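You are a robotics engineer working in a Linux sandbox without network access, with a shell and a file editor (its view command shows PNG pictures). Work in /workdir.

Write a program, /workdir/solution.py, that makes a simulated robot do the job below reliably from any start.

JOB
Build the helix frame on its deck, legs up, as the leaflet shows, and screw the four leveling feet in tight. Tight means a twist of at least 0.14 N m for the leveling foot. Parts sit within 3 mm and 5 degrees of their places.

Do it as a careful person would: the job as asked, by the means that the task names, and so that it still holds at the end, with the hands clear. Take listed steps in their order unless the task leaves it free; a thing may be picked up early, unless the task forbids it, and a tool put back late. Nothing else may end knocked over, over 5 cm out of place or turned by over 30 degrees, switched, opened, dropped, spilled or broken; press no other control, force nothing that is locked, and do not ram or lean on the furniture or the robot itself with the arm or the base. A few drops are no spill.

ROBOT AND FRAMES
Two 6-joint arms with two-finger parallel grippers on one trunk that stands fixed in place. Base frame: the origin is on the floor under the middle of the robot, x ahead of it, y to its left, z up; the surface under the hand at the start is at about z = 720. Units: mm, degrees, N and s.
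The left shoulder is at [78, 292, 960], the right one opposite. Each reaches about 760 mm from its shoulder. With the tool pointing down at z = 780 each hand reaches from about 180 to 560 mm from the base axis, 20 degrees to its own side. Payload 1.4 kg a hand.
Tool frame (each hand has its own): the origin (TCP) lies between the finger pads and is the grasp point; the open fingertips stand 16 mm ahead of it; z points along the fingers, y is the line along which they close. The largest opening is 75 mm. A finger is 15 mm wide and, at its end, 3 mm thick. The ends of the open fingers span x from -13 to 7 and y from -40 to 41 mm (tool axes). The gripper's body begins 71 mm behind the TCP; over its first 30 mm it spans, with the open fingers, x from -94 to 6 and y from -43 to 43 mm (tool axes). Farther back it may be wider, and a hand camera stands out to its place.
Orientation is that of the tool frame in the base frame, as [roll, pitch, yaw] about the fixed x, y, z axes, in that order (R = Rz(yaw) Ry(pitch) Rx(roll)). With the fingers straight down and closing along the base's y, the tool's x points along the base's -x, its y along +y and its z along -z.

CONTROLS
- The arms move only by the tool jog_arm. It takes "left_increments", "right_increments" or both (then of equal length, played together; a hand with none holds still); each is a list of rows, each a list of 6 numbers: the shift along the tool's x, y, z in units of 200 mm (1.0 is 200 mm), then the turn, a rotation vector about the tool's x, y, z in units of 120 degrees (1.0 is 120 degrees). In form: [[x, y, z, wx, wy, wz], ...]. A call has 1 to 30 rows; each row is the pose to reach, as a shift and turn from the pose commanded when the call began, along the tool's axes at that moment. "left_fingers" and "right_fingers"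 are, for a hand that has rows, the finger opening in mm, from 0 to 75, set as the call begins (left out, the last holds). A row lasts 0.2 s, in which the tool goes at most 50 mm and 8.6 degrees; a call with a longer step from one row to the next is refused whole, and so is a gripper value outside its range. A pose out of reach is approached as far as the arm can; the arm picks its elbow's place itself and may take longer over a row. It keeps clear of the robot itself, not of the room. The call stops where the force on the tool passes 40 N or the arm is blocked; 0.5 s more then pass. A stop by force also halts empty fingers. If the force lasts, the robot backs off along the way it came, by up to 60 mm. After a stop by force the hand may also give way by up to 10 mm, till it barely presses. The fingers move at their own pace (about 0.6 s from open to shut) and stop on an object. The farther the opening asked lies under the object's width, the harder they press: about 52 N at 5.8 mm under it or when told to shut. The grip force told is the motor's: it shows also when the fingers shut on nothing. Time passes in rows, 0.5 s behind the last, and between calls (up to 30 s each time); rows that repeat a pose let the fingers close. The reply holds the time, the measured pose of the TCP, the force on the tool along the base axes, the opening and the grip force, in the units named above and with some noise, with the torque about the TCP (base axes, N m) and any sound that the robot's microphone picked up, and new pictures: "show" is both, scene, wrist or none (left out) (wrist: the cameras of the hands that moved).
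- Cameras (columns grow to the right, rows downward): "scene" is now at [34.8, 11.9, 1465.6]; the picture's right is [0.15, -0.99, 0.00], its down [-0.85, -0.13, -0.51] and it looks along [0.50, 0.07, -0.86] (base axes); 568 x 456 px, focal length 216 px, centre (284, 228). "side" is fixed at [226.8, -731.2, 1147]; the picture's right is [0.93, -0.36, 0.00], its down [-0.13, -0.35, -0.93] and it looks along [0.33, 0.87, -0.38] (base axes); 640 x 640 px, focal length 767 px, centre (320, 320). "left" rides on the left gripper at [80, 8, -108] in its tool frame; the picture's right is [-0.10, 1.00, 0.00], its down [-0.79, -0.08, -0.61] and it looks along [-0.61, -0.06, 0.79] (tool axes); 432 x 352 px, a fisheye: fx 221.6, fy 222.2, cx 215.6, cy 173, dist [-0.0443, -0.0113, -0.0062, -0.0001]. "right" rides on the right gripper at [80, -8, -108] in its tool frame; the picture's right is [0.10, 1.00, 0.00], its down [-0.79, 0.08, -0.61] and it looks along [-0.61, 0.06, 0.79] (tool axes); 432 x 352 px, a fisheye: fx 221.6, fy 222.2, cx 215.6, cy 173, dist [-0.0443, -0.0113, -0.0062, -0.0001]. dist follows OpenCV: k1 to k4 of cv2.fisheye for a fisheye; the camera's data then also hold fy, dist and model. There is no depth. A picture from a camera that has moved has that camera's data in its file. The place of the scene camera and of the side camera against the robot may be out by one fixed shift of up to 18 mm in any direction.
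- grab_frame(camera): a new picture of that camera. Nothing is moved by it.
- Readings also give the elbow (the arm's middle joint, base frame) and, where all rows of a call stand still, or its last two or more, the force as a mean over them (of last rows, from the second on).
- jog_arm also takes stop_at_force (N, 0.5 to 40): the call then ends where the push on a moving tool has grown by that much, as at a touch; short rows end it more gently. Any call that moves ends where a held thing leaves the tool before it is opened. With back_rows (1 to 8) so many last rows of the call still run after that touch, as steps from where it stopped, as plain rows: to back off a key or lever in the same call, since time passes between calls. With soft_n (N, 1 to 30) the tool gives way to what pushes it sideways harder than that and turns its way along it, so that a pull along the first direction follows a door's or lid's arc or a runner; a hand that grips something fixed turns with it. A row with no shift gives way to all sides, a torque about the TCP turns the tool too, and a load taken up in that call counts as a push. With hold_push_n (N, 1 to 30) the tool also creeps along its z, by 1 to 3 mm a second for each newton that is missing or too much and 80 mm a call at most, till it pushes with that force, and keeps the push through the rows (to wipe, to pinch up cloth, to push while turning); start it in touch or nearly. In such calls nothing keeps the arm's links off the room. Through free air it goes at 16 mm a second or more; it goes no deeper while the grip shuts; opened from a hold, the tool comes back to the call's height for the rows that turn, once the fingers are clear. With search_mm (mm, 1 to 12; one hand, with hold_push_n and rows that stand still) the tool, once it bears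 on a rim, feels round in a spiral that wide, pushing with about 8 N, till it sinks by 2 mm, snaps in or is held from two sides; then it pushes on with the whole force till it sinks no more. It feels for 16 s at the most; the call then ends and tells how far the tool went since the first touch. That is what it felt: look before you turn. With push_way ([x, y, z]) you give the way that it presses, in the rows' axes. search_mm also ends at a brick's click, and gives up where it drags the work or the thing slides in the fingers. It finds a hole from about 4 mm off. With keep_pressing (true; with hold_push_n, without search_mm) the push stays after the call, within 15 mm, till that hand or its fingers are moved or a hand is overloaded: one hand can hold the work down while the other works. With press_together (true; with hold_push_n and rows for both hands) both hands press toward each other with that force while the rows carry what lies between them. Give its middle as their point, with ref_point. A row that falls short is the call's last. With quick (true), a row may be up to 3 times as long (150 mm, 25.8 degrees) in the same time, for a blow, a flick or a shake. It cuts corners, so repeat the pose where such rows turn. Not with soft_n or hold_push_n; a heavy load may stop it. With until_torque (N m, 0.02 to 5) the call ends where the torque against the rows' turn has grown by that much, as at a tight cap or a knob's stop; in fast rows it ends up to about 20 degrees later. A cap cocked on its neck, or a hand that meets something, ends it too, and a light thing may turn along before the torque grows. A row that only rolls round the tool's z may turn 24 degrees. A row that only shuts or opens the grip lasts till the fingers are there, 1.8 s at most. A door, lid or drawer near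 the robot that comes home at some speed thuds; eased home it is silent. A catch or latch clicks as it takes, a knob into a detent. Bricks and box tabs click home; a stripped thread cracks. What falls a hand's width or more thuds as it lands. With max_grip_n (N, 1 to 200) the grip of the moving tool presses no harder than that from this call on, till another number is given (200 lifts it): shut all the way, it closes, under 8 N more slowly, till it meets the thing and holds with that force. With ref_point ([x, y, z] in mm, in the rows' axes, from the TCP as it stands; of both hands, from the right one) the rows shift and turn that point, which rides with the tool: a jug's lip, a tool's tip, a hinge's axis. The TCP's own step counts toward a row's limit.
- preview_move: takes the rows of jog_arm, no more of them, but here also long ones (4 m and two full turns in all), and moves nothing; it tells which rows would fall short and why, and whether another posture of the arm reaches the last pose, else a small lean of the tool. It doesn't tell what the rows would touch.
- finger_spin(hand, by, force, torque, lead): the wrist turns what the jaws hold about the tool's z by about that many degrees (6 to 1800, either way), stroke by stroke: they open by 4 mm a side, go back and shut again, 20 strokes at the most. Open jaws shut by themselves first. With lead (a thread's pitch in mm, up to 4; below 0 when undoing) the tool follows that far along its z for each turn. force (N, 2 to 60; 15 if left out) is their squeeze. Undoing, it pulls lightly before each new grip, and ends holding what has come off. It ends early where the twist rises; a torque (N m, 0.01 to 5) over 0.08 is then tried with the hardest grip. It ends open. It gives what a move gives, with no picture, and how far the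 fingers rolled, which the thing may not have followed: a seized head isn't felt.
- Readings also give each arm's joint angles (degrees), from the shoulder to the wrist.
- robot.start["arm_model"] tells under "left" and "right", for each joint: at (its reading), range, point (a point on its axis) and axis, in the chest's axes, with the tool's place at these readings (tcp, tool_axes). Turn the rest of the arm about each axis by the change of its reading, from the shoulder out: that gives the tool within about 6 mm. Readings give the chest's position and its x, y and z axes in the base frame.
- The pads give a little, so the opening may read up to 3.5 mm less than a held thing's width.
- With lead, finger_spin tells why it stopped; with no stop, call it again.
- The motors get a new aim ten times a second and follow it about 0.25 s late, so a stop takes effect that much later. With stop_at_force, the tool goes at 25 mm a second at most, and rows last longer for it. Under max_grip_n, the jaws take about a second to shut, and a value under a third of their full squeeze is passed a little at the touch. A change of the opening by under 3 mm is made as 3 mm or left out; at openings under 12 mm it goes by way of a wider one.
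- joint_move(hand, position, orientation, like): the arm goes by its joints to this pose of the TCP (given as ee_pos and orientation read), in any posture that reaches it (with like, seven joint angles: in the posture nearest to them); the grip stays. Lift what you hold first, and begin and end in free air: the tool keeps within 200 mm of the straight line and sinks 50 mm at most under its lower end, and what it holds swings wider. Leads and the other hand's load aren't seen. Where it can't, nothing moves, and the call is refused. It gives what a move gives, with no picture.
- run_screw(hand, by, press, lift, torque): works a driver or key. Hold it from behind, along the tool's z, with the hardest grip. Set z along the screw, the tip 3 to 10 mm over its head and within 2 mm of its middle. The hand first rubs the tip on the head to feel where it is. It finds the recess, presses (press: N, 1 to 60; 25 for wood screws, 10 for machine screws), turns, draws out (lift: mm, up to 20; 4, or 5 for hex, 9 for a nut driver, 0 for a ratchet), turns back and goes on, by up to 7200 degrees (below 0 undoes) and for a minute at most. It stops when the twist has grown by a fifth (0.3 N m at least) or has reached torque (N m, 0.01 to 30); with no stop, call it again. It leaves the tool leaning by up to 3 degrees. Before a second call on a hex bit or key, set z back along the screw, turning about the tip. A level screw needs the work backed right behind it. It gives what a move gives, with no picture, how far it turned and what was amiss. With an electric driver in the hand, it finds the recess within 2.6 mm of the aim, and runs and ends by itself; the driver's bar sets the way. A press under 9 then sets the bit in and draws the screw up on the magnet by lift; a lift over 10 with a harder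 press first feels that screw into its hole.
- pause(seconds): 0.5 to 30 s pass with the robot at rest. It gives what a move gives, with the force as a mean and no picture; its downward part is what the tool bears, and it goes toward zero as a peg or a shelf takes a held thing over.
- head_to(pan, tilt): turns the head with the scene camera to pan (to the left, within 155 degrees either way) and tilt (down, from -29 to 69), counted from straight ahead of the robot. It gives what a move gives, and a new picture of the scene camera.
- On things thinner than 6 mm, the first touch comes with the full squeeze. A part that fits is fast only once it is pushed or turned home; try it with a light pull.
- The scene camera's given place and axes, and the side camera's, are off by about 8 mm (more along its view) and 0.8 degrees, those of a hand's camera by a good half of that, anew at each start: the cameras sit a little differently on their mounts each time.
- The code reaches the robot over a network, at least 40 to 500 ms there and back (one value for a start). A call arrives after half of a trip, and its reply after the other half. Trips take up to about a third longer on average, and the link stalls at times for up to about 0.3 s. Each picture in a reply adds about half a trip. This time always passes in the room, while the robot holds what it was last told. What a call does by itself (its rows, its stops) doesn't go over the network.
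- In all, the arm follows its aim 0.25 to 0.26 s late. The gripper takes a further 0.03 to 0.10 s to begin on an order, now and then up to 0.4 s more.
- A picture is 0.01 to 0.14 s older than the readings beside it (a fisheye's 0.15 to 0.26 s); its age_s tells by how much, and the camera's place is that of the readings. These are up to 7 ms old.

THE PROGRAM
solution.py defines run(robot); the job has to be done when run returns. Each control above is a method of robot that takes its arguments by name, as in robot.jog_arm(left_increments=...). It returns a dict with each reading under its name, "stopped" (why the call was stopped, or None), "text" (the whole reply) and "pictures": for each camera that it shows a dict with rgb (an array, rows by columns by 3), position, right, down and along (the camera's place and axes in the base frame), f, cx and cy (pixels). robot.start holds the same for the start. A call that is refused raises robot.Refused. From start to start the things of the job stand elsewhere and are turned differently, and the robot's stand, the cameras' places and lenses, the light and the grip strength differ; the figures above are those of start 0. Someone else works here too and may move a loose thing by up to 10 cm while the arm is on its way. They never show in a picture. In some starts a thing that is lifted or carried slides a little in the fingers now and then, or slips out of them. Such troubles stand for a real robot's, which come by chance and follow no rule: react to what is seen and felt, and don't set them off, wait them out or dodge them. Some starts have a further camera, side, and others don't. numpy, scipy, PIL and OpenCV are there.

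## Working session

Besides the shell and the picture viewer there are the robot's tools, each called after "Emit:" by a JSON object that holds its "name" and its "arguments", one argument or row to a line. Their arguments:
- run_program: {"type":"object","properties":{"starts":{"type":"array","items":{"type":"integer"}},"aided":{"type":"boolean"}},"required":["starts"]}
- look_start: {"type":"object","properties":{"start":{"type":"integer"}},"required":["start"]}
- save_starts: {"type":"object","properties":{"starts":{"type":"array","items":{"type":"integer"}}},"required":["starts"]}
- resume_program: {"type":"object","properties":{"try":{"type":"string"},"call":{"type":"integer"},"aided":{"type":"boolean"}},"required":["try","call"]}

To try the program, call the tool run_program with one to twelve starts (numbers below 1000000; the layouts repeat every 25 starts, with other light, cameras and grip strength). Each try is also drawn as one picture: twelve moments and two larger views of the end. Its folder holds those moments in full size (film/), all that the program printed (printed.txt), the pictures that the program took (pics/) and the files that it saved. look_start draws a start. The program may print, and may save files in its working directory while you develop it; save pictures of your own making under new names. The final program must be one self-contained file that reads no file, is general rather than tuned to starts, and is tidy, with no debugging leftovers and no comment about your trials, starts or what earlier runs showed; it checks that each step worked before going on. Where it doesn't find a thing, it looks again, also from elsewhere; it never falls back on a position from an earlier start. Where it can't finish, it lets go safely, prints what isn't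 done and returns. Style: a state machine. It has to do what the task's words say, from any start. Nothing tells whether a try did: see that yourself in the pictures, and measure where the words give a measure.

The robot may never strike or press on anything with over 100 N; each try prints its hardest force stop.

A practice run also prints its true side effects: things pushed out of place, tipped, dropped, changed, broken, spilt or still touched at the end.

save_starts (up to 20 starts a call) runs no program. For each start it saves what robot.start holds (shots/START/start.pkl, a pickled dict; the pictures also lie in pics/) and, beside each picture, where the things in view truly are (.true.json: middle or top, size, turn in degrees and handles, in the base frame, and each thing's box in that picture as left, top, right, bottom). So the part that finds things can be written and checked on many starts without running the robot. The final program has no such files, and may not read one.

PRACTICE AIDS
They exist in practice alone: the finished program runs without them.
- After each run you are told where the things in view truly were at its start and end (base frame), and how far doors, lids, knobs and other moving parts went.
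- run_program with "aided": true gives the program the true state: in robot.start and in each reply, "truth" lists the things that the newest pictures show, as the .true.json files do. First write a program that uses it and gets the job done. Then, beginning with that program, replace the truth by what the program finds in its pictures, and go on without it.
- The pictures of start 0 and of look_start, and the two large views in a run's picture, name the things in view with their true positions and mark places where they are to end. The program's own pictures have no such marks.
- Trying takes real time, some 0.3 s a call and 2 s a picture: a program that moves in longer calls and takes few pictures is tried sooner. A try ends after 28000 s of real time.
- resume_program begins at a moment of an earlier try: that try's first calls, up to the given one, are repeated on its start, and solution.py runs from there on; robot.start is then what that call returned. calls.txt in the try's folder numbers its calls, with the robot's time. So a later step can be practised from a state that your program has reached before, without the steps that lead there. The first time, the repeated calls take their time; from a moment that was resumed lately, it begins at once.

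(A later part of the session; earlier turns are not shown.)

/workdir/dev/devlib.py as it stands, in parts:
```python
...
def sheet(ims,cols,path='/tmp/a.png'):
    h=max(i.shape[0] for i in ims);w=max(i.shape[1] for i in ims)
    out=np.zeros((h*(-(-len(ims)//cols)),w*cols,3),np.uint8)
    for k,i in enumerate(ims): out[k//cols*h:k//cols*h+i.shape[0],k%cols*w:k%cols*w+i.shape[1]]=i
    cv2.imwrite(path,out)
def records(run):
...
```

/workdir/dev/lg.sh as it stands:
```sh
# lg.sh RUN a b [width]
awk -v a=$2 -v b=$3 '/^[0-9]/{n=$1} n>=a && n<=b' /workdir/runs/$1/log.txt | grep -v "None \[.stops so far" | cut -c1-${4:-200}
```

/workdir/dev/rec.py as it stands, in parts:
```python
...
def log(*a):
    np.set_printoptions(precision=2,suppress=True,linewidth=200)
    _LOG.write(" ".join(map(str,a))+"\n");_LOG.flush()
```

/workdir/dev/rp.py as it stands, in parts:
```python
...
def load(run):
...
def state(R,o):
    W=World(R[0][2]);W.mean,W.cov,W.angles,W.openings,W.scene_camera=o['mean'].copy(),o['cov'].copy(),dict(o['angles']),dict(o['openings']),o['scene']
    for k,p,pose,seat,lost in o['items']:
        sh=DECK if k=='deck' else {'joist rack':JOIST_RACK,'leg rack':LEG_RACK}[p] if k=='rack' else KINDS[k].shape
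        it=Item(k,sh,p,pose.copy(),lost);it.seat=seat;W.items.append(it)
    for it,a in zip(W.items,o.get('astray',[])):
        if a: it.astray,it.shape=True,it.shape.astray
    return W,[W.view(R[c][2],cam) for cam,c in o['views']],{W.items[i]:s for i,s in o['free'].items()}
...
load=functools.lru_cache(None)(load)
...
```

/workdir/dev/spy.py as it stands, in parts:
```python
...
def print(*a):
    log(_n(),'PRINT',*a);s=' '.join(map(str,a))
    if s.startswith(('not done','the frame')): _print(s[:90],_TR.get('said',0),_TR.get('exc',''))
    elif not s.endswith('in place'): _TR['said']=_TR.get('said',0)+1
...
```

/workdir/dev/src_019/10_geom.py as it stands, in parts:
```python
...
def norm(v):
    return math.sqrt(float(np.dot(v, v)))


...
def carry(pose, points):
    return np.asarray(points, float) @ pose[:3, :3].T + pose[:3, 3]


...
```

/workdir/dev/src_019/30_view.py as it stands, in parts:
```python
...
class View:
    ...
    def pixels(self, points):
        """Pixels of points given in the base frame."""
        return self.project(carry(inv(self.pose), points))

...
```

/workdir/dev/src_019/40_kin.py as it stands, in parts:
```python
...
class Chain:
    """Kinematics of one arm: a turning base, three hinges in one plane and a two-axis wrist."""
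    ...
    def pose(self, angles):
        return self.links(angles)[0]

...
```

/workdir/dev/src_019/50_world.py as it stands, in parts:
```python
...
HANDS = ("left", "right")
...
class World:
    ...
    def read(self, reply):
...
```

```bash
cd /workdir/dev; sh lg.sh 019_start101 284 338 120 | grep -E "torque"; cat pv.py | head -20; python3 - <<'E'
from rp import *
R=records('019_start101')
for n in range(332,339):
    nm,k,r=R[n];print(n,nm,k.get('right_fingers'),r.get('right_opening'),r.get('right_grasp_force'),r.get('right_ee_pos'),r.get('stopped'))
E
```

```text
290   torque 0.11 110 lag6 0.7 F [-4.5 -4.5 -1.3] 28.1
296   torque 0.02 220 lag6 1.0 F [4.6 4.5 4.3] 28.1
302   torque 0.02 330 lag6 1.0 F [2.7 3.5 2.5] 27.3
308   torque 0.10 440 lag6 0.5 F [-1.4 -1.6 0.4] 28.1
312   torque 0.19 550 lag6 0.6 F [-4.8 -6.1 0.4] 28.1
316   torque 0.09 660 lag6 0.9 F [-3.5 -2.7 0.7] 28.1
322   torque 0.07 770 lag6 0.5 F [0.1 -0.3 0.7] 28.1
326   torque 0.15 880 lag6 0.7 F [-5.9 -5.1 -0.1] 28.1
331   torque 0.13 990 lag6 0.5 F [-4.2 -3.7 0.1] 28.1
"""python3 pv.py RUN calls... [-s scale] [-c cols]: raw pictures of those calls"""
from devlib import *
a=sys.argv[1:];sc=1.;cols=4
if '-s' in a: i=a.index('-s');sc=float(a[i+1]);del a[i:i+2]
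if '-c' in a: i=a.index('-c');cols=int(a[i+1]);del a[i:i+2]
if os.path.exists('/tmp/a.png'): os.remove('/tmp/a.png')
ims=[]
for x in a:
    if 'start' in x: R=records('/workdir/runs/'+x);continue
    for c,p in R[int(x)][2]['pictures'].items():
        im=cv2.resize(p['rgb'][:,:,::-1],None,fx=sc,fy=sc,interpolation=cv2.INTER_CUBIC).copy();cv2.putText(im,x+c[0],(5,20),0,.7,(0,255,255),2);ims.append(im)
sheet(ims,cols)
332 jog_arm 50.0 50.2 0.0 [529.8, -25.0, 843.0] None
333 jog_arm None 50.2 0.0 [543.2, -27.5, 846.0] None
334 jog_arm None 50.2 0.0 [544.2, -29.2, 845.6] None
335 jog_arm None 50.2 0.0 [546.3, -25.8, 853.1] None
336 jog_arm 0.0 0.0 15.5 [546.2, -27.4, 856.4] None
337 jog_arm 50.0 50.2 0.0 [546.4, -27.2, 855.0] None
338 jog_arm None 50.2 0.0 [543.4, -28.9, 890.0] None
```

```bash
cd /workdir/dev; python3 - <<'E'
from rp import *
R=records('019_start101')
for n in list(range(285,296))+list(range(322,339)):
    nm,k,r=R[n]
    if 'right_increments' in k: print(n,len(k['right_increments']),k.get('right_fingers'),np.round(np.array(k['right_increments'][-1])*[200,200,200,120,120,120],1),r.get('right_opening'),r.get('right_ee_pos'),r['right_joint angles'],r['right_contact_force'])
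print(R[0][2]['arm_model']['right']['range'])
E
python3 pv.py 019_start101 275 284 333 339 340 341 -c 3
```

```text
285 20 None [13.3 -3.3 28.3  0.1 -0.5 -0.1] 50.2 [545.6, -24.5, 857.9] [24.6, 62.9, 0.0, 38.2, 61.4, 61.0, -58.4] [-6.1, -1.6, -0.7]
286 11 None [ 5.   1.4  5.7 -0.   0.2  0. ] 50.2 [542.8, -26.0, 847.4] [24.6, 62.4, 0.0, 41.7, 59.0, 61.1, -58.3] [-0.3, -0.8, -0.6]
287 14 None [ 0.6  0.4 -0.2 -0.3  0.   0.1] 50.2 [545.0, -27.8, 851.9] [24.3, 62.7, 0.0, 40.0, 60.4, 60.9, -58.6] [-2.9, -1.6, -1.1]
288 14 None [ 0.7  1.3  1.5 -0.1  0.1 -0. ] 50.2 [543.7, -26.4, 851.2] [24.6, 62.4, 0.0, 40.8, 59.9, 61.0, -58.7] [-1.3, -0.5, 0.2]
289 3 0.0 [0. 0. 0. 0. 0. 0.] 28.1 [543.6, -26.2, 851.1] [24.6, 62.4, 0.0, 40.7, 59.9, 61.0, -58.7] [-2.4, -0.6, 0.4]
290 8 None [-2.9 11.7  7.5 65.8  4.  88.5] 28.1 [528.8, -23.2, 845.5] [37.2, 63.5, 0.0, 40.4, 61.6, 123.6, 52.9] [-4.5, -4.5, -1.3]
291 3 50.0 [ 0.3 -4.2 -2.1  0.6  0.5 -1. ] 49.9 [529.3, -23.9, 847.9] [37.1, 62.9, 0.0, 41.3, 61.0, 123.6, 52.8] [-4.3, -4.4, -1.1]
292 17 None [-12.8   0.6   7.2 -65.4  -5.4 -87.9] 49.9 [542.4, -26.8, 847.9] [24.6, 61.9, 0.0, 42.5, 58.7, 61.2, -58.4] [-0.9, -0.5, -1.2]
293 14 None [-0.3 -1.  -0.9 -0.2 -0.1  0.2] 49.9 [542.9, -28.2, 847.0] [24.4, 62.1, 0.0, 42.3, 58.9, 61.0, -58.4] [1.4, 0.0, -0.5]
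294 14 None [-0.6 -0.3 -0.8 -0.  -0.  -0. ] 49.9 [545.2, -24.2, 853.4] [24.7, 62.6, 0.0, 39.9, 60.0, 61.0, -58.4] [6.0, 2.7, 0.3]
295 3 0.0 [0. 0. 0. 0. 0. 0.] 28.1 [544.0, -26.0, 850.4] [24.6, 62.4, 0.0, 40.9, 59.6, 61.0, -58.4] [0.0, -0.3, -0.6]
322 8 None [-2.4 12.   8.3 65.9  4.  88.3] 28.1 [530.2, -21.2, 844.9] [37.0, 62.6, 0.0, 42.4, 59.5, 122.9, 53.1] [0.1, -0.3, 0.7]
323 3 50.0 [-1.3 -2.  -3.5 -0.5  0.5 -0.2] 50.2 [528.3, -22.3, 841.8] [37.1, 62.3, 0.0, 43.6, 58.9, 122.8, 52.8] [-0.6, -0.1, 0.2]
324 17 None [-12.1  -0.7   8.5 -64.8  -4.2 -88.5] 50.2 [543.0, -27.3, 845.8] [24.6, 61.9, 0.0, 42.9, 58.2, 61.3, -58.5] [2.7, 0.4, -0.2]
325 3 0.0 [0. 0. 0. 0. 0. 0.] 28.1 [543.3, -27.0, 847.9] [24.5, 62.2, 0.0, 41.8, 59.1, 61.2, -58.5] [-2.6, 0.3, 0.6]
326 8 None [-3.5 11.9  6.8 65.7  4.2 88.5] 28.1 [532.0, -21.2, 846.8] [37.0, 62.8, 0.0, 41.7, 59.8, 123.1, 52.9] [-5.9, -5.1, -0.1]
327 3 50.0 [-3.5 -1.4 -4.2 -0.6  0.3 -0.2] 49.9 [532.6, -23.1, 849.8] [36.8, 62.3, 0.0, 41.9, 59.8, 123.1, 52.6] [2.6, 3.6, 1.0]
328 17 None [ -9.3  -1.3   9.4 -65.   -4.  -88.3] 49.9 [542.1, -27.6, 842.0] [24.6, 62.2, 0.0, 43.0, 58.1, 61.3, -58.5] [-2.7, -1.1, 0.2]
329 14 None [-0.6  0.4 -0.2 -0.2 -0.1  0.1] 49.9 [542.9, -27.2, 845.2] [24.5, 62.2, 0.0, 42.4, 58.6, 61.0, -58.5] [-1.7, -0.5, -0.4]
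330 3 0.0 [0. 0. 0. 0. 0. 0.] 28.1 [543.5, -27.5, 846.5] [24.5, 62.3, 0.0, 42.0, 58.9, 61.0, -58.5] [0.6, -0.4, -0.4]
331 8 None [-3.3 11.8  7.2 65.8  4.1 88.3] 28.1 [530.1, -22.6, 843.1] [37.0, 63.3, 0.0, 41.3, 60.5, 123.1, 53.0] [-4.2, -3.7, 0.1]
332 3 50.0 [-1.2 -3.2 -2.1  0.1  0.7 -0.5] 50.2 [529.8, -25.0, 843.0] [36.8, 62.5, 0.0, 42.9, 59.6, 123.1, 52.7] [3.8, 2.9, 0.3]
333 17 None [-12.3   0.5   7.1 -65.1  -5.  -88.4] 50.2 [543.2, -27.5, 846.0] [24.5, 62.3, 0.0, 42.1, 58.8, 61.2, -58.5] [-3.1, -1.2, 0.0]
334 14 None [-1.9 -1.9 -2.9  0.1 -0.2  0.1] 50.2 [544.2, -29.2, 845.6] [24.3, 62.8, 0.0, 41.2, 59.5, 60.9, -58.6] [-3.1, -0.7, -0.2]
335 14 None [-2.5 -0.6 -1.3  0.2 -0.1 -0.2] 50.2 [546.3, -25.8, 853.1] [24.5, 62.5, 0.0, 40.3, 59.6, 61.0, -58.3] [-2.8, -2.2, -0.2]
336 3 0.0 [0. 0. 0. 0. 0. 0.] 0.0 [546.2, -27.4, 856.4] [24.3, 62.2, 0.0, 39.9, 60.3, 61.0, -58.3] [-2.3, -1.4, 1.0]
337 3 50.0 [-2.7 -0.6 -5.8  0.2 -0.1  0.1] 50.2 [546.4, -27.2, 855.0] [24.3, 62.3, 0.0, 40.1, 59.9, 60.9, -58.3] [-3.3, -1.5, -1.3]
338 8 None [-23.5  -0.8 -35.    0.   -0.1   0. ] 50.2 [543.4, -28.9, 890.0] [24.3, 70.0, 0.0, 16.6, 77.5, 60.9, -58.4] [2.1, 0.8, -1.1]
[[-148.0, 173.0], [-88.0, 118.0], [0.0, 0.0], [2.0, 175.0], [-88.0, 88.0], [2.0, 178.0], [-118.0, 118.0]]
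```

View /tmp/a.png

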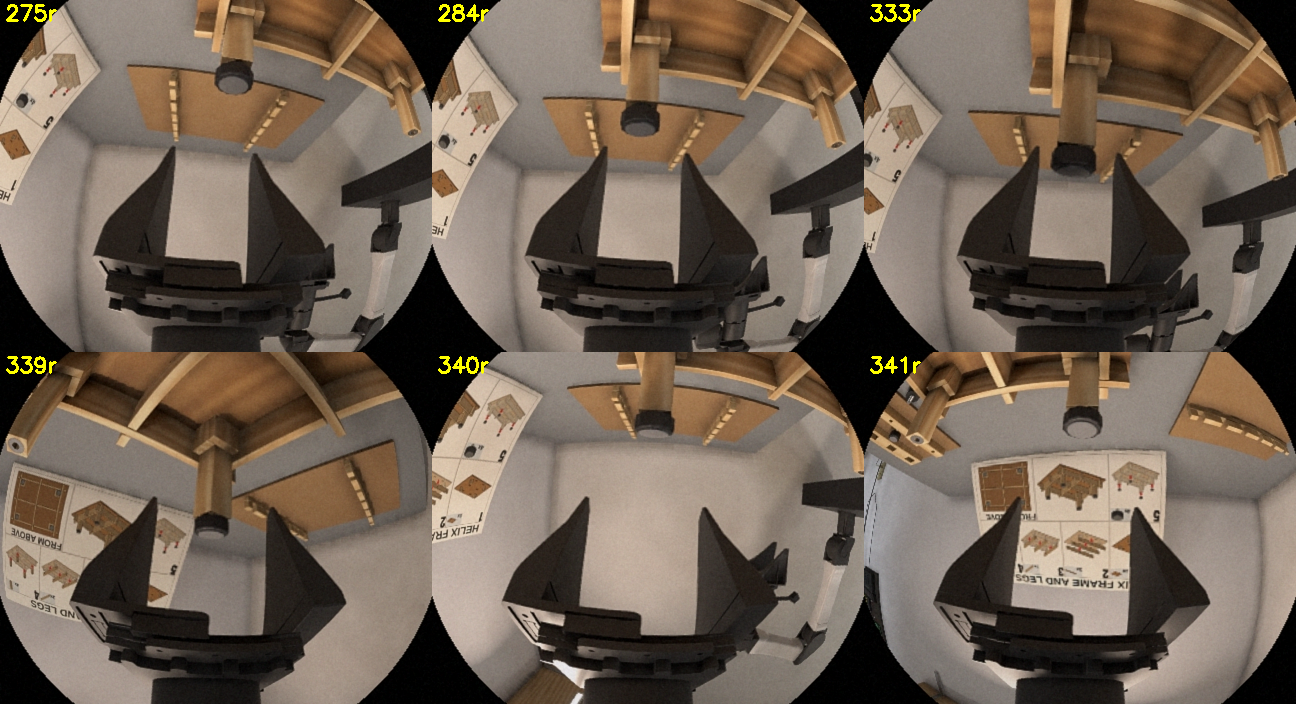

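```bash
cd /workdir/dev; cat > s1.py <<'E'
# residual motion: after a call of one arm, how much does it move during the next call in which it is not commanded (or commanded zero)?
from rp import *
import re
rows=[]
for d in sorted(glob.glob('/workdir/runs/019_*')):
    R=records(d);L=open(d+'/log.txt').read()
    uns=[int(x) for x in re.findall(r'^(\d+) look .*UNSOUND',L,re.M)]
    ch={h:Chain(R[0][2]['arm_model'][h],np.array(R[0][2]['chest position'])) for h in HANDS}
    out=[]
    for n,(nm,k,r) in enumerate(R[:-3]):
        if nm!='jog_arm': continue
        h='left' if 'left_increments' in k else 'right'
        j=next(j for j in range(n+1,len(R)) if 'clock' in R[j][2] or j==len(R)-1)
        k2=R[j][1];inc=k2.get(h+'_increments')
        if 'clock' not in R[j][2] or k2.get('hand')==h or inc is not None and (np.abs(inc).max()>1e-6 or R[j][2][h+'_opening']>1): continue
        if inc is not None and r[h+'_opening']<60 and 0: continue
        dp=norm(np.array(R[j][2][h+'_ee_pos'])-r[h+'_ee_pos'])
        rows.append((dp,r[h+'_joint angles'][3],len(k[h+'_increments']),n in uns))
        if dp>2.5: out.append(f"{n}{h[0]}:{dp:.1f}/e{r[h+'_joint angles'][3]:.0f}{'U' if n in uns else ''}")
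    print(d[-8:],'unsound',uns,' '.join(out))
a=np.array(rows);print(len(a))
for lo,hi in ((0,40),(40,50),(50,65),(65,90),(90,180)):
    m=(a[:,1]>=lo)&(a[:,1]<hi);print(lo,hi,m.sum(),np.percentile(a[m,0],[50,90,99,100]) if m.any() else '')
E
python3 s1.py
```

```text
start101 unsound [275, 339] 335r:3.7/e40
start104 unsound [247, 258, 283, 288, 289, 291, 292, 293, 294, 414, 424] 
start105 unsound [] 
start108 unsound [] 
start109 unsound [] 
start110 unsound [] 
start113 unsound [244] 104l:6.3/e51
start115 unsound [] 
start117 unsound [] 131l:3.5/e56
start120 unsound [] 
start122 unsound [] 
start124 unsound [] 
859
0 40 3 [0.24 0.31 0.33 0.33]
40 50 5 [0.33 2.4  3.54 3.67]
50 65 89 [0.36 0.95 3.81 6.27]
65 90 109 [0.41 0.65 0.83 1.08]
90 180 653 [0.32 0.66 1.16 2.09]
```

```bash
cd /workdir/dev; cat > s2.py <<'E'
from rp import *
ims=[]
for a in sys.argv[1:]:
    run,n=a.split(':');n=int(n)
    R,O=load('*'+run if 'start' in run else f'019_start{run}');o=[o for o in O if o['n']==n][-1];W,V,F=state(R,o)
    v=V[0];im=cv2.resize(v.rgb[:,:,::-1],None,fx=1.5,fy=1.5).copy()
    for it in W.items:
        if it.lost: continue
        for p in v.pixels(carry(W.pose(it),it.shape.points if len(it.shape.points) else it.shape.skin))*1.5:
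            if abs(p).max()<2000: cv2.circle(im,(int(p[0]),int(p[1])),0,(0,255,0),-1)
    c=o['views'][0][1];h=o['views'][0][0]
    print(a,R[c][0],len(R[c][1].get(h+'_increments',[])),R[c][2]['pictures'][h].get('age_s'),R[c][2].get(h+'_joint angles'),R[c-1][2].get(h+'_joint angles'),np.round(R[c][2]['clock']-R[c-1][2].get('clock',0),1))
    cv2.putText(im,a,(5,20),0,.7,(0,255,255),2);ims.append(im[:400])
sheet(ims,2)
E
python3 s2.py 101:275 101:339 104:247 104:258 104:414 113:244
```

```text
101:275 jog_arm 6 0.203 [24.4, 63.1, 0.0, 31.2, 69.9, 60.6, -58.9] [4.9, 27.2, 0.0, 86.6, 39.3, 37.7, -57.7] 1.9
101:339 jog_arm 10 0.207 [30.3, 39.7, 0.0, 74.0, 28.1, 91.1, -3.9] [24.3, 70.0, 0.0, 16.6, 77.5, 60.9, -58.4] 2.8
104:247 jog_arm 28 0.223 [49.5, 23.4, 0.0, 131.5, -43.7, 139.0, 21.0] [16.6, 41.8, 0.0, 75.3, 53.6, 42.7, 84.8] 6.3
104:258 jog_arm 14 0.234 [49.5, 23.3, 0.0, 132.2, -44.9, 139.0, 20.0] [-3.8, -5.7, 0.0, 109.4, 73.5, 87.7, -3.0] 3.4
104:414 jog_arm 30 0.154 [49.1, 36.9, 0.0, 107.5, -28.9, 140.4, 20.9] [-40.8, 21.1, 0.0, 135.1, 33.7, 71.0, 55.6] 6.7
113:244 jog_arm 27 0.172 [45.6, 46.2, 0.0, 75.5, 61.7, 45.7, 81.5] [37.5, 9.3, 0.0, 139.1, -31.6, 70.7, -32.7] 6.2
```

View /tmp/a.png

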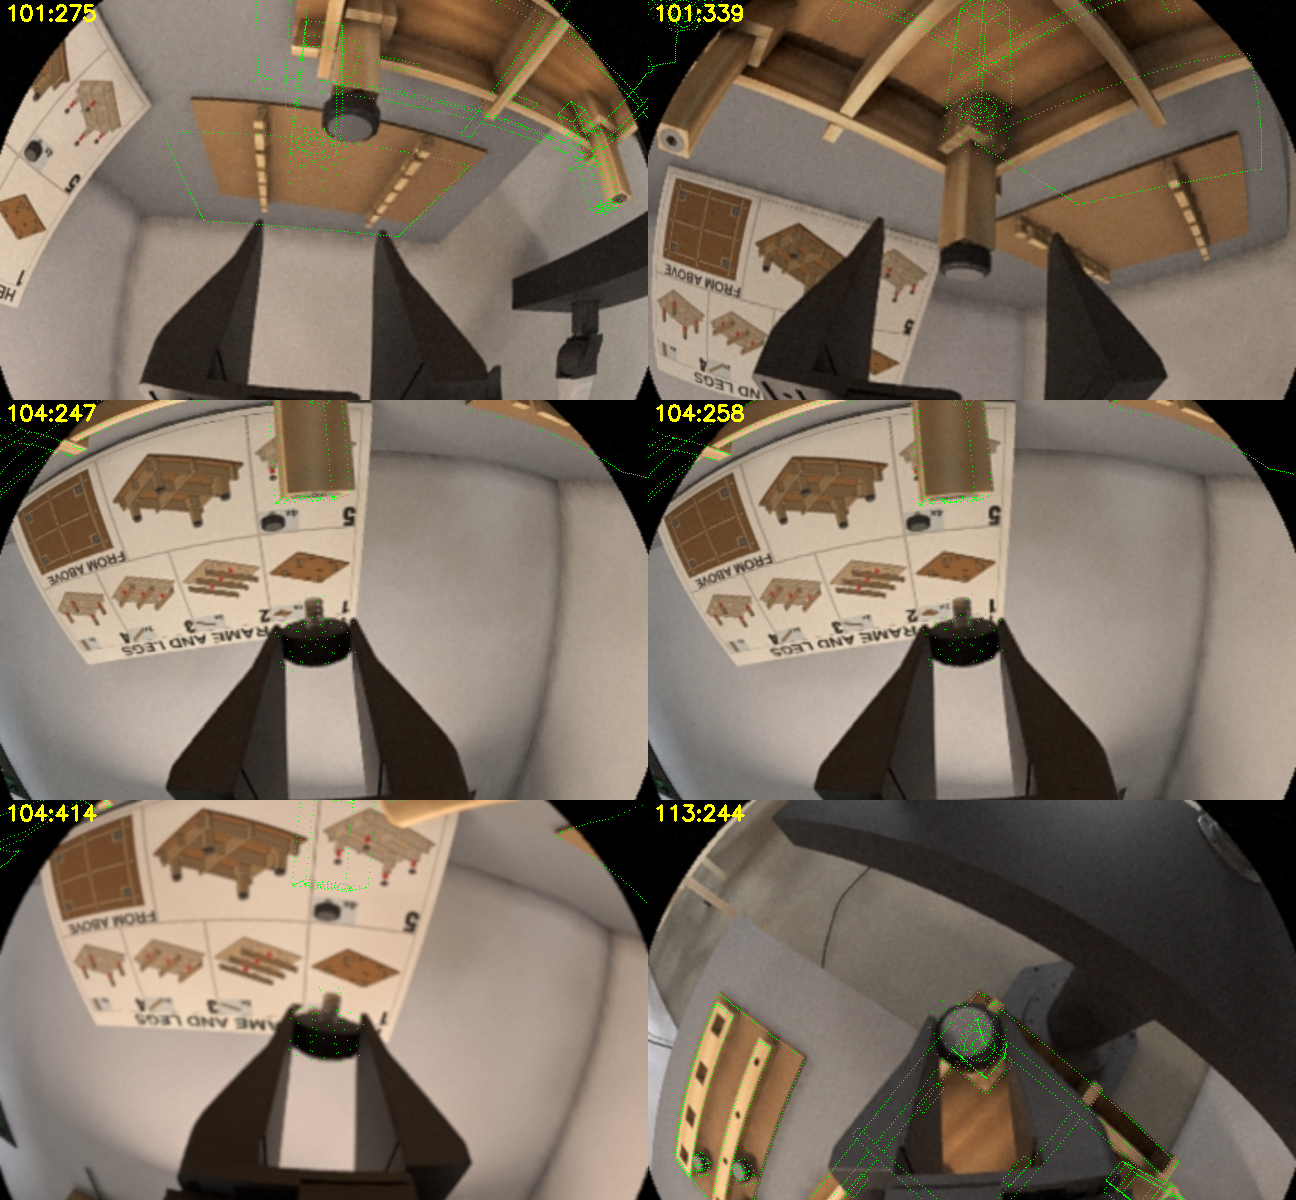

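```bash
cd /workdir/dev; sh lg.sh 019_start104 226 292 190 | grep -v locate; sh lg.sh 019_start113 240 245 190
```

```text
226 look r +  ok 0.80/742 inn [-0.3 -0.9 -1.3 -0.2 0.2 -0.1] | leg 0.55/39 d[-0.0 -0.0 0.0 -0.2 -0.0 0.0] T est-true [1.6 0.5 0.9] z779 tilt 1/1
226   misfit [1.5 -0.2 0.9] F [0.5 -0.5 1.0]
226 == let_go t=592 cpu=46 tries=0.5 
230 look r +  ok 0.84/1205 inn [-0.0 0.4 -1.9 -0.3 0.1 -0.1] | leg 0.79/136 d[-0.8 0.7 0.1 -0.1 -0.0 0.2] T est-true [0.9 0.2 0.1] z779 tilt 0/0 vs [143]
230   misfit [0.7 -0.5 0.1] F 
230 == choose t=599 cpu=47 tries=0.5 
230 PRINT leg 4 is in place
230 == choose t=599 cpu=47 tries=0 
230 == take t=599 cpu=51 tries=0.25 foot right seat 2 stop 2 passed True score 4.3 grasp 1198 w8.0 [0.0 0.0 1.0 -0.0 -1.0 -26.2] axis [-0.0 0.0 -1.0]
232 look r   ok 0.95/526 inn [0.2 0.4 1.0 -0.2 0.1 -0.2]
    fit_known 1 (1.0, 1.0, array([0., 0., 0.])) 1.33 [-0.0 0.0 -1.0 467.6 -273.0 726.9]
    fit_known 1 (2.5, 3.0, array([0., 0., 0.])) 1.33 [-0.0 0.0 -1.0 467.6 -273.1 726.7]
232   moved foot [-0.6 -0.2 0.0 -0.0 0.1 0.0] T est-true [-1.7 -1.8 -0.1] z733 tilt 180/179
233 look r   ok 0.81/337 inn [-0.7 -0.2 0.8 -0.1 -0.2 -0.1]
234   clasp True 6.2 err [0.4 0.6 0.4 0.1 -0.1 0.0]
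235 == choose t=623 cpu=51 tries=0.25 
235 == carry_on t=623 cpu=52 tries=0.5 foot right seat 2 stop 2 passed True score 4.3
235 == hand_over t=623 cpu=52 tries=0.5 
235   meeting ('[0.4 0.8 -0.5 454.1 -2.6 934.7]', np.int64(737), np.float64(30.0), '[-0.1 -0.7 -0.7]')
238 look l   ok 0.86/932 inn [1.8 1.6 1.1 -0.2 0.2 0.1] | leg 0.84/52 d[-0.0 -0.3 0.0 -0.0 -0.0 -0.0] T est-true [0.7 -0.9 0.1] z779 tilt 0/0
    fit_known 1 (1.0, 2.5, array([0., 0., 0.])) 1.04 [0.4 0.8 -0.5 464.3 16.4 921.5]
    fit_known 1 (4.0, 3.0, array([0., 0., 0.])) 1.05 [0.4 0.8 -0.5 464.3 16.1 921.2]
238   moved foot [-1.0 -0.7 0.4 0.6 -0.6 -0.5] T est-true [1.3 -0.2 -0.7] z925 tilt 119/118
239 look l   ok 0.86/980 inn [-0.4 0.6 -0.5 0.0 0.1 -0.1] | leg 0.84/36 d[0.1 -0.2 0.0 -0.0 -0.0 0.0] T est-true [0.9 -0.9 0.1] z779 tilt 0/0
    fit_known 1 (1.0, 2.5, array([0., 0., 0.])) 1.02 [0.4 0.8 -0.5 464.4 16.5 921.5]
    fit_known 1 (4.0, 3.0, array([0., 0., 0.])) 1.03 [0.4 0.8 -0.4 464.9 16.8 921.5]
239   moved foot [-0.1 -0.0 -0.0 -0.2 0.8 1.2] T est-true [0.3 -1.2 -0.6] z925 tilt 119/118
241   clasp True 28.3 err [0.1 0.5 1.9 0.1 -0.1 -0.1]
244 == choose t=653 cpu=54 tries=0.5 
244 == carry_on t=653 cpu=54 tries=0.75 foot left seat 2 stop 2 passed False score 19.0
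244 == bring t=653 cpu=54 tries=0.75 
246 look r  W ok 0.82/372 inn [-0.2 -0.6 0.2 -0.1 -0.0 -0.0]
247 look l + W UNSOUND 0.55/60 inn [0.0 0.0 0.0 0.0 0.0 0.0] | leg 0.52/84 d[0.0 0.0 0.0 0.0 0.0 0.0] T est-true [0.9 -0.9 0.1] z779 tilt 0/0 vs [84]
    fit_known 2 (1.0, 2.5, array([-0.08,  1.  , -0.02])) 1.06 [0.0 0.0 1.0 462.9 43.9 887.6]
    fit_known 2 (4.0, 12.0, array([-0.08,  1.  , -0.02])) 1.14 [0.0 0.0 1.0 462.8 43.1 886.9]
247   moved foot [0.7 0.0 -0.7 0.1 0.3 -0.0] T est-true [0.8 0.7 -1.4] z883 tilt 1/1
247 PRINT the deck is not where it was
247 == survey t=663 cpu=55 tries=1.75 
250 look s   ok 0.92/980 inn [0.9 -0.7 0.5 0.1 0.1 -0.0]
251 look l  W ok 0.89/985 inn [-2.3 1.2 -0.5 -0.2 -0.4 0.3]
252 look l  W ok 0.90/1012 inn [-0.2 -0.8 0.6 -0.1 0.1 -0.1]
254 look r  W ok 0.91/1180 inn [1.6 0.3 0.5 -0.0 0.3 -0.1]
254 == choose t=686 cpu=61 tries=1.75 
254 == carry_on t=686 cpu=61 tries=2.0 foot left seat 2 stop 2 passed False score 19.0
254 == bring t=686 cpu=61 tries=2.0 
257 look r  W ok 0.81/361 inn [0.1 -0.3 0.2 -0.1 -0.1 -0.1]
258 look l + W UNSOUND 0.69/51 inn [0.0 0.0 0.0 0.0 0.0 0.0] | leg 0.55/67 d[0.0 0.0 0.0 0.0 0.0 0.0] T est-true [0.9 -0.9 0.1] z779 tilt 0/0 vs [67]
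    fit_known 2 (1.0, 2.5, array([-0.08,  1.  , -0.01])) 1.01 [0.0 0.0 1.0 461.6 45.2 886.8]
    fit_known 2 (4.0, 12.0, array([-0.08,  1.  , -0.01])) 1.07 [0.1 -0.0 1.0 461.4 45.9 886.9]
258   moved foot [0.3 0.0 -0.4 -0.1 2.4 -0.0] T est-true [0.1 0.2 -2.2] z883 tilt 1/2
258 PRINT the deck is not where it was
258 == survey t=696 cpu=62 tries=3.0 
261 look s   ok 0.92/980 inn [0.5 -0.1 0.3 0.1 0.0 -0.0]
262 look l  W ok 0.89/986 inn [-1.9 1.1 -0.4 -0.2 -0.4 0.3]
263 look l  W ok 0.90/1015 inn [0.1 -0.9 0.6 -0.2 0.1 -0.1]
265 look r  W ok 0.91/1171 inn [1.4 0.3 0.4 0.0 0.3 -0.0]
265 == choose t=718 cpu=68 tries=3.0 
265 == carry_on t=718 cpu=68 tries=3.25 foot left seat 2 stop 2 passed False score 17.0
265 == bring t=718 cpu=68 tries=3.25 
268 look r  W ok 0.66/188 inn [-0.2 -0.2 -0.2 -0.1 0.0 -0.0]
269 look l +  ok 0.86/333 inn [1.1 -0.9 1.8 -0.2 0.0 0.2] | leg 0.61/74 d[-0.2 0.2 -0.2 -0.0 0.1 0.3] T est-true [0.6 -1.1 -0.0] z779 tilt 0/0
    fit_known 2 (1.0, 2.5, array([0.94, 0.35, 0.  ])) 0.72 [-0.0 0.0 1.0 465.4 48.6 889.4]
    fit_known 2 (4.0, 12.0, array([0.94, 0.35, 0.  ])) 0.82 [-0.0 0.1 1.0 464.3 47.8 889.5]
269   moved foot [0.5 -0.9 -0.2 -2.4 -1.0 -0.0] T est-true [1.6 -2.5 -0.6] z884 tilt 3/3
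269 == seat t=728 cpu=69 tries=3.25 
272 look l +  ok 0.84/499 inn [-0.2 0.4 -0.4 -0.2 0.1 -0.1] | leg 0.67/92 d[0.1 -0.1 0.1 0.1 -0.0 0.2] T est-true [0.7 -1.0 0.0] z779 tilt 0/0
    fit_known 2 (1.0, 2.5, array([ 0.94,  0.34, -0.  ])) 0.74 [0.0 -0.0 1.0 459.2 47.0 857.8]
272   moved foot [-0.4 0.9 -0.4 1.5 0.7 0.0] T est-true [1.0 -0.6 -1.2] z853 tilt 2/1
272   misfit [1.6 1.0 17.0] F [0.3 0.0 -1.5]
273   misfit [-2.1 0.3 5.1] F [-0.9 0.9 2.0]
275   misfit [0.5 2.6 -0.7] F [-2.3 -0.2 -0.4]
278 look l +  ok 0.85/279 inn [1.2 0.8 0.4 -0.1 0.2 0.1] | leg 0.61/43 d[0.1 1.3 -0.0 0.2 -0.0 -0.4] T est-true [0.3 -0.6 0.0] z779 tilt 2/0
    fit_known 2 (1.0, 2.5, array([0.94, 0.33, 0.  ])) 0.44 [0.0 -0.0 1.0 457.5 45.0 838.4]
    fit_known 2 (4.0, 12.0, array([0.94, 0.33, 0.  ])) 0.65 [0.2 -0.5 0.8 457.1 45.3 842.4]
278   moved foot [-0.3 -0.1 2.3 33.5 14.0 0.1] T est-true [-0.6 2.6 2.5] z835 tilt 2/36
278   misfit [8.9 7.6 5.1] F [-1.8 0.6 0.2]
279 PRINT the foot didn't go home
279 == choose t=752 cpu=69 tries=4.25 
279 == carry_on t=752 cpu=72 tries=4.5 foot left seat 2 stop None passed False score -14.0
279 == lay_down t=752 cpu=72 tries=4.5 
283 look l  W UNSOUND 0.31/211 inn [0.0 0.0 0.0 0.0 0.0 0.0]
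287 == choose t=775 cpu=73 tries=4.5 
287 == study t=775 cpu=73 tries=4.75 
288 look l  W UNSOUND 0.37/307 inn [0.0 0.0 0.0 0.0 0.0 0.0]
289 look l  W UNSOUND 0.37/295 inn [0.0 0.0 0.0 0.0 0.0 0.0]
290 look l  W ok 0.67/260 inn [-0.6 -1.0 0.5 -0.1 0.0 0.0]
290   examine foot False [471.0 126.3 743.6]
290 PRINT the foot is not where it was
290 == choose t=786 cpu=75 tries=5.75 
290 == search t=786 cpu=75 tries=6.0 
291 look l  W UNSOUND 0.40/309 inn [0.0 0.0 0.0 0.0 0.0 0.0]
292 look l  W UNSOUND 0.39/298 inn [0.0 0.0 0.0 0.0 0.0 0.0]
241 == choose t=682 cpu=52 tries=0.5 
241 == carry_on t=682 cpu=52 tries=0.75 foot left seat 0 stop 0 passed False score 21.0
241 == bring t=682 cpu=52 tries=0.75 
243 look r  W ok 0.84/739 inn [-0.9 -0.1 0.7 -0.0 -0.0 -0.3]
244 look l + W UNSOUND 0.58/49 inn [0.0 0.0 0.0 0.0 0.0 0.0] | leg 0.75/62 d[0.0 0.0 0.0 0.0 0.0 0.0] T est-true [-0.4 0.5 1.3] z779 tilt 0/1 vs [62]
    fit_known 2 (1.0, 2.5, array([-0.6 ,  0.8 , -0.02])) 0.92 [-0.1 -0.0 1.0 259.4 -108.6 888.6]
    fit_known 2 (4.0, 12.0, array([-0.6 ,  0.8 , -0.02])) 1.06 [-0.2 -0.2 1.0 259.8 -108.3 888.1]
244   moved foot [1.7 1.1 -1.5 9.4 -11.4 0.2] T est-true [0.2 -0.6 0.3] z882 tilt 12/15
244 PRINT the deck is not where it was
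244 == survey t=692 cpu=54 tries=1.75 
  locate deck 0.86
  locate joist rack 0.95
  locate leg rack 0.98
```

```bash
cd /workdir/dev; (sh lg.sh 019_start110 250 268 150; echo; sh lg.sh 019_start117 322 349 150; echo; sh lg.sh 019_start122 268 290 150 ) | grep -v "locate\|== choose\|== carry" | sed 's/array([^)]*)//; s/inn \[[^]]*\]//'
```

```text
250   misfit [0.1 -0.3 5.7] F [-4.1 2.4 0.2]
252 look l +  ok 0.85/491  | leg 0.82/56 d[-0.2 0.1 0.0 0.0 -0.1 -0.1] T est-true [0.9 -0.1 0.1] z779 tilt 0/0
    fit_known 2 (1.0, 2.5, ) 0.90 [-0.0 -0.0 1.0 256.8 -44.0 850.8]
252   moved foot [-0.4 -0.5 0.8 0.6 -0.7 0.0] T est-true [-0.3 -0.8 -0.2] z845 tilt 4/1
253   misfit [1.3 -2.3 5.9] F [-1.9 0.9 1.4]
255   misfit [2.6 0.1 6.5] F [-1.5 2.2 1.1]
257   misfit [1.3 1.2 6.7] F [1.4 0.6 1.3]
259 look l +  ok 0.84/466  | leg 0.81/61 d[-0.3 -0.3 0.0 -0.1 0.1 -0.1] T est-true [0.5 0.5 0.1] z779 tilt 0/0
    fit_known 2 (1.0, 2.5, ) 0.91 [-0.0 0.0 1.0 253.9 -42.3 851.3]
259   moved foot [0.6 0.3 -0.0 -0.4 -0.2 -0.0] T est-true [-0.4 -0.4 -0.7] z846 tilt 4/0
260   misfit [-1.6 1.4 3.5] F [-2.2 0.3 1.3]
262 look l +  ok 0.86/468  | leg 0.80/46 d[-0.2 0.7 0.0 -0.0 0.0 0.2] T est-true [1.2 0.1 0.1] z779 tilt 1/0
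    fit_known 2 (1.0, 2.5, ) 0.59 [-0.0 0.0 1.0 251.1 -43.5 844.3]
    fit_known 2 (4.0, 12.0, ) 0.93 [0.4 0.3 0.9 252.7 -42.3 838.4]
262   moved foot [0.6 0.7 -5.8 -17.2 24.2 -0.4] T est-true [-2.0 -2.2 -5.8] z839 tilt 4/30
262   misfit [-8.8 -3.1 0.1] F [-2.2 0.3 1.3]
263 PRINT the foot didn't go home
263 == bring t=785 cpu=58 tries=2.0 
266 look r  W ok 0.89/670 
267 look l +  ok 0.88/620  | leg 0.77/138 d[0.1 -0.5 0.1 -0.0 -0.2 -0.2] T est-true [0.5 -0.4 0.2] z779 tilt 0/0
    fit_known 2 (1.0, 2.5, ) 0.44 [-0.0 -0.0 1.0 251.4 -43.2 872.2]
    fit_known 2 (4.0, 12.0, ) 0.72 [-0.5 -0.2 0.9 249.6 -43.7 876.9]
267   moved foot [-2.9 -0.9 4.1 10.1 -28.1 -0.4] T est-true [1.4 0.6 -2.3] z874 tilt 31/29
267 PRINT the foot lies otherwise in the fingers than thought
267 == bring t=795 cpu=59 tries=3.25 

323 look l   ok 0.89/929 
    fit_known 1 (1.0, 1.0, ) 1.39 [0.0 -0.0 1.0 463.3 105.7 836.0]
    fit_known 1 (2.5, 3.0, ) 1.39 [0.0 0.0 1.0 463.1 105.7 835.8]
323   moved foot [0.0 0.0 0.2 0.0 0.0 0.0] T est-true [-0.7 -1.1 -0.0] z830 tilt 0/0
323 PRINT foot 3 is in place
323 == take t=938 cpu=75 tries=0.25 foot right seat 3 stop 3 passed True score 4.3 grasp 1133 w8.0 [0.0 0.0 1.0 -0.3 -1.0 -26.2] axis [0.0 0.0 -1.0]
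325 look r   ok 0.85/630 
    fit_known 1 (1.0, 1.0, ) 1.25 [0.0 0.0 -1.0 349.4 -197.5 727.0]
    fit_known 1 (2.5, 3.0, ) 1.26 [0.0 0.1 -1.0 349.6 -197.2 727.0]
325   moved foot [0.0 -0.2 0.1 0.5 -0.6 -0.0] T est-true [-1.2 -0.6 -0.0] z733 tilt 180/179
326 look r   ok 0.89/487 
327   clasp True 5.9 err [0.8 1.0 0.6 0.1 -0.1 0.2]
328 == hand_over t=957 cpu=76 tries=0.5 
328   meeting ('[0.0 0.9 -0.5 289.8 12.8 878.6]', np.int64(1369), np.float64(30.0), '[0.1 -0.9 -0.5]')
332 look l   ok 0.81/676  | leg 0.82/72 d[-0.3 0.6 0.0 -0.1 -0.0 0.2] T est-true [1.3 0.4 0.0] z779 tilt 0/0
    fit_known 1 (1.0, 2.5, ) 1.10 [-0.0 0.9 -0.5 292.4 35.5 862.1]
    fit_known 1 (4.0, 3.0, ) 1.11 [-0.0 0.9 -0.5 292.3 35.1 862.1]
332   moved foot [0.1 0.0 -0.3 -0.3 0.5 1.0] T est-true [0.8 0.5 1.1] z864 tilt 120/120
333 look l   ok 0.86/700  | leg 0.84/72 d[-0.3 0.1 0.0 -0.1 -0.1 0.0] T est-true [1.2 0.2 0.0] z779 tilt 0/0
    fit_known 1 (1.0, 2.5, ) 1.11 [0.0 0.9 -0.5 292.1 35.7 862.1]
    fit_known 1 (4.0, 3.0, ) 1.09 [-0.0 0.9 -0.5 292.2 35.3 861.5]
333   moved foot [-0.4 0.0 -0.1 1.1 -1.0 -1.8] T est-true [0.3 0.5 1.0] z864 tilt 120/119
335   clasp True 28.4 err [-1.2 1.1 -0.8 0.1 0.3 0.0]
338 == bring t=996 cpu=78 tries=0.75 
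340 look r  W ok 0.73/244 
341 look l +  ok 0.83/679  | leg 0.62/90 d[-0.1 0.1 -0.0 0.0 0.0 0.1] T est-true [1.0 0.1 0.0] z779 tilt 0/0
    fit_known 2 (1.0, 2.5, ) 0.58 [-0.0 0.0 1.0 288.5 110.0 882.7]
    fit_known 2 (4.0, 12.0, ) 0.74 [0.0 0.0 1.0 287.2 107.6 878.5]
341   moved foot [-1.1 -2.4 -5.1 -0.8 2.2 -0.0] T est-true [-1.4 -2.3 -5.5] z878 tilt 3/1
341 == seat t=1007 cpu=79 tries=0.75 
343 look l +  ok 0.82/712  | leg 0.58/65 d[-0.0 0.1 -0.0 0.0 0.0 0.1] T est-true [0.9 -0.0 -0.0] z779 tilt 0/0
    fit_known 2 (1.0, 2.5, ) 0.63 [-0.0 -0.0 1.0 288.2 111.0 856.3]
343   moved foot [0.3 0.3 0.7 1.2 -1.0 -0.0] T est-true [-1.2 -1.7 -5.7] z856 tilt 4/2
343   misfit [1.7 -1.1 15.6] F [-1.4 -0.8 0.9]
344   misfit [-2.1 1.5 2.5] F [-1.9 1.0 1.2]
347 look l +  ok 0.81/745  | leg 0.78/55 d[-0.4 -0.2 -0.0 -0.1 0.0 -0.0] T est-true [1.1 1.6 -0.1] z779 tilt 1/0
    fit_known 2 (1.0, 2.5, ) 0.68 [0.0 0.1 1.0 288.6 107.2 843.1]
    fit_known 2 (4.0, 12.0, ) 0.93 [-0.0 -0.0 1.0 290.3 109.7 846.7]
347   moved foot [1.7 2.9 3.8 1.5 -1.0 0.0] T est-true [1.2 0.5 -1.3] z842 tilt 1/1
347   misfit [1.1 -3.3 6.0] F [-0.9 0.3 2.4]
348 PRINT the foot didn't go home
348 == bring t=1024 cpu=80 tries=2.0 

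269   misfit [-2.2 -0.1 6.4] F [1.0 -1.4 0.2]
271   misfit [0.5 -0.3 7.1] F [-0.4 1.2 0.4]
272 look l   ok 0.94/621  | leg 0.00/0 d[0.0 0.0 0.0 0.0 0.0 0.0] T est-true [0.3 -0.3 0.1] z779 tilt 0/0
    fit_known 1 (1.0, 2.5, ) 1.17 [0.0 -0.0 1.0 471.3 -15.5 848.1]
272   moved foot [-0.1 -0.0 0.1 0.1 -0.0 -0.0] T est-true [1.0 0.1 -0.9] z843 tilt 14/1
273   misfit [-0.2 -1.5 6.4] F [-0.1 -1.6 0.7]
275   misfit [1.6 0.7 7.0] F [-0.6 2.8 -0.4]
277   misfit [-1.1 -0.7 6.8] F [-1.7 2.0 0.9]
278 look l   ok 0.92/623  | leg 0.00/0 d[0.0 0.0 0.0 0.0 0.0 0.0] T est-true [0.3 -0.3 0.1] z779 tilt 0/0
    fit_known 1 (1.0, 2.5, ) 1.17 [0.0 0.0 1.0 471.4 -17.6 853.0]
278   moved foot [0.2 0.1 0.0 -0.4 0.7 0.0] T est-true [1.0 -0.2 -1.0] z848 tilt 14/0
279   misfit [0.9 -3.9 6.3] F [-1.9 3.7 1.2]
280 look l   ok 0.94/604  | leg 0.00/0 d[0.0 0.0 0.0 0.0 0.0 0.0] T est-true [0.3 -0.3 0.1] z779 tilt 0/0
    fit_known 1 (1.0, 2.5, ) 1.17 [-0.0 0.0 1.0 471.6 -17.3 847.4]
    fit_known 1 (4.0, 12.0, ) 1.17 [-0.1 -0.0 1.0 471.9 -17.1 847.5]
280   moved foot [-0.1 -0.0 0.1 -0.4 0.6 -0.0] T est-true [0.8 -0.8 -0.6] z842 tilt 13/1
280   misfit [0.6 -3.4 6.6] F [-1.9 3.7 1.2]
281 PRINT the foot didn't go home
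281 == bring t=823 cpu=59 tries=2.0 
282 look l   ok 0.92/560  | leg 0.00/0 d[0.0 0.0 0.0 0.0 0.0 0.0] T est-true [0.3 -0.3 0.1] z779 tilt 0/0
    fit_known 1 (1.0, 2.5, ) 1.17 [0.0 0.0 1.0 473.3 -19.4 884.2]
    fit_known 1 (4.0, 12.0, ) 1.17 [0.0 0.0 1.0 473.3 -19.4 884.5]
282   moved foot [-0.2 -0.0 0.1 -0.1 0.1 -0.0] T est-true [0.9 -0.3 -0.8] z879 tilt 13/1
282 == seat t=824 cpu=59 tries=2.0 
283 look l   ok 0.94/593  | leg 0.80/1 d[0.0 -0.0 0.0 -0.0 0.0 0.0] T est-true [0.3 -0.3 0.1] z779 tilt 0/0
    fit_known 1 (1.0, 2.5, ) 1.17 [0.0 -0.0 1.0 475.5 -15.6 856.5]
283   moved foot [-0.0 0.0 -0.0 -0.1 0.2 0.0] T est-true [1.3 -0.2 -0.5] z851 tilt 13/0
283   misfit [-1.0 -0.1 15.7] F [-0.6 1.7 -0.2]
284   misfit [0.4 1.3 6.2] F [-2.3 4.8 -0.3]
286   misfit [0.4 1.0 6.5] F [0.1 -0.3 0.7]
287 look l   ok 0.94/598  | leg 1.00/0 d[0.0 0.0 0.0 -0.0 0.0 -0.0] T est-true [0.3 -0.3 0.1] z779 tilt 0/0
    fit_known 1 (1.0, 2.5, ) 1.17 [0.0 -0.0 1.0 473.4 -15.7 851.7]
287   moved foot [0.0 0.0 0.0 -0.0 0.1 0.0] T est-true [1.2 -0.1 -0.3] z846 tilt 12/0
288   misfit [0.1 -0.1 6.0] F [-0.2 1.1 0.8]
290   misfit [-1.7 0.3 6.5] F [0.4 -1.7 0.6]
```

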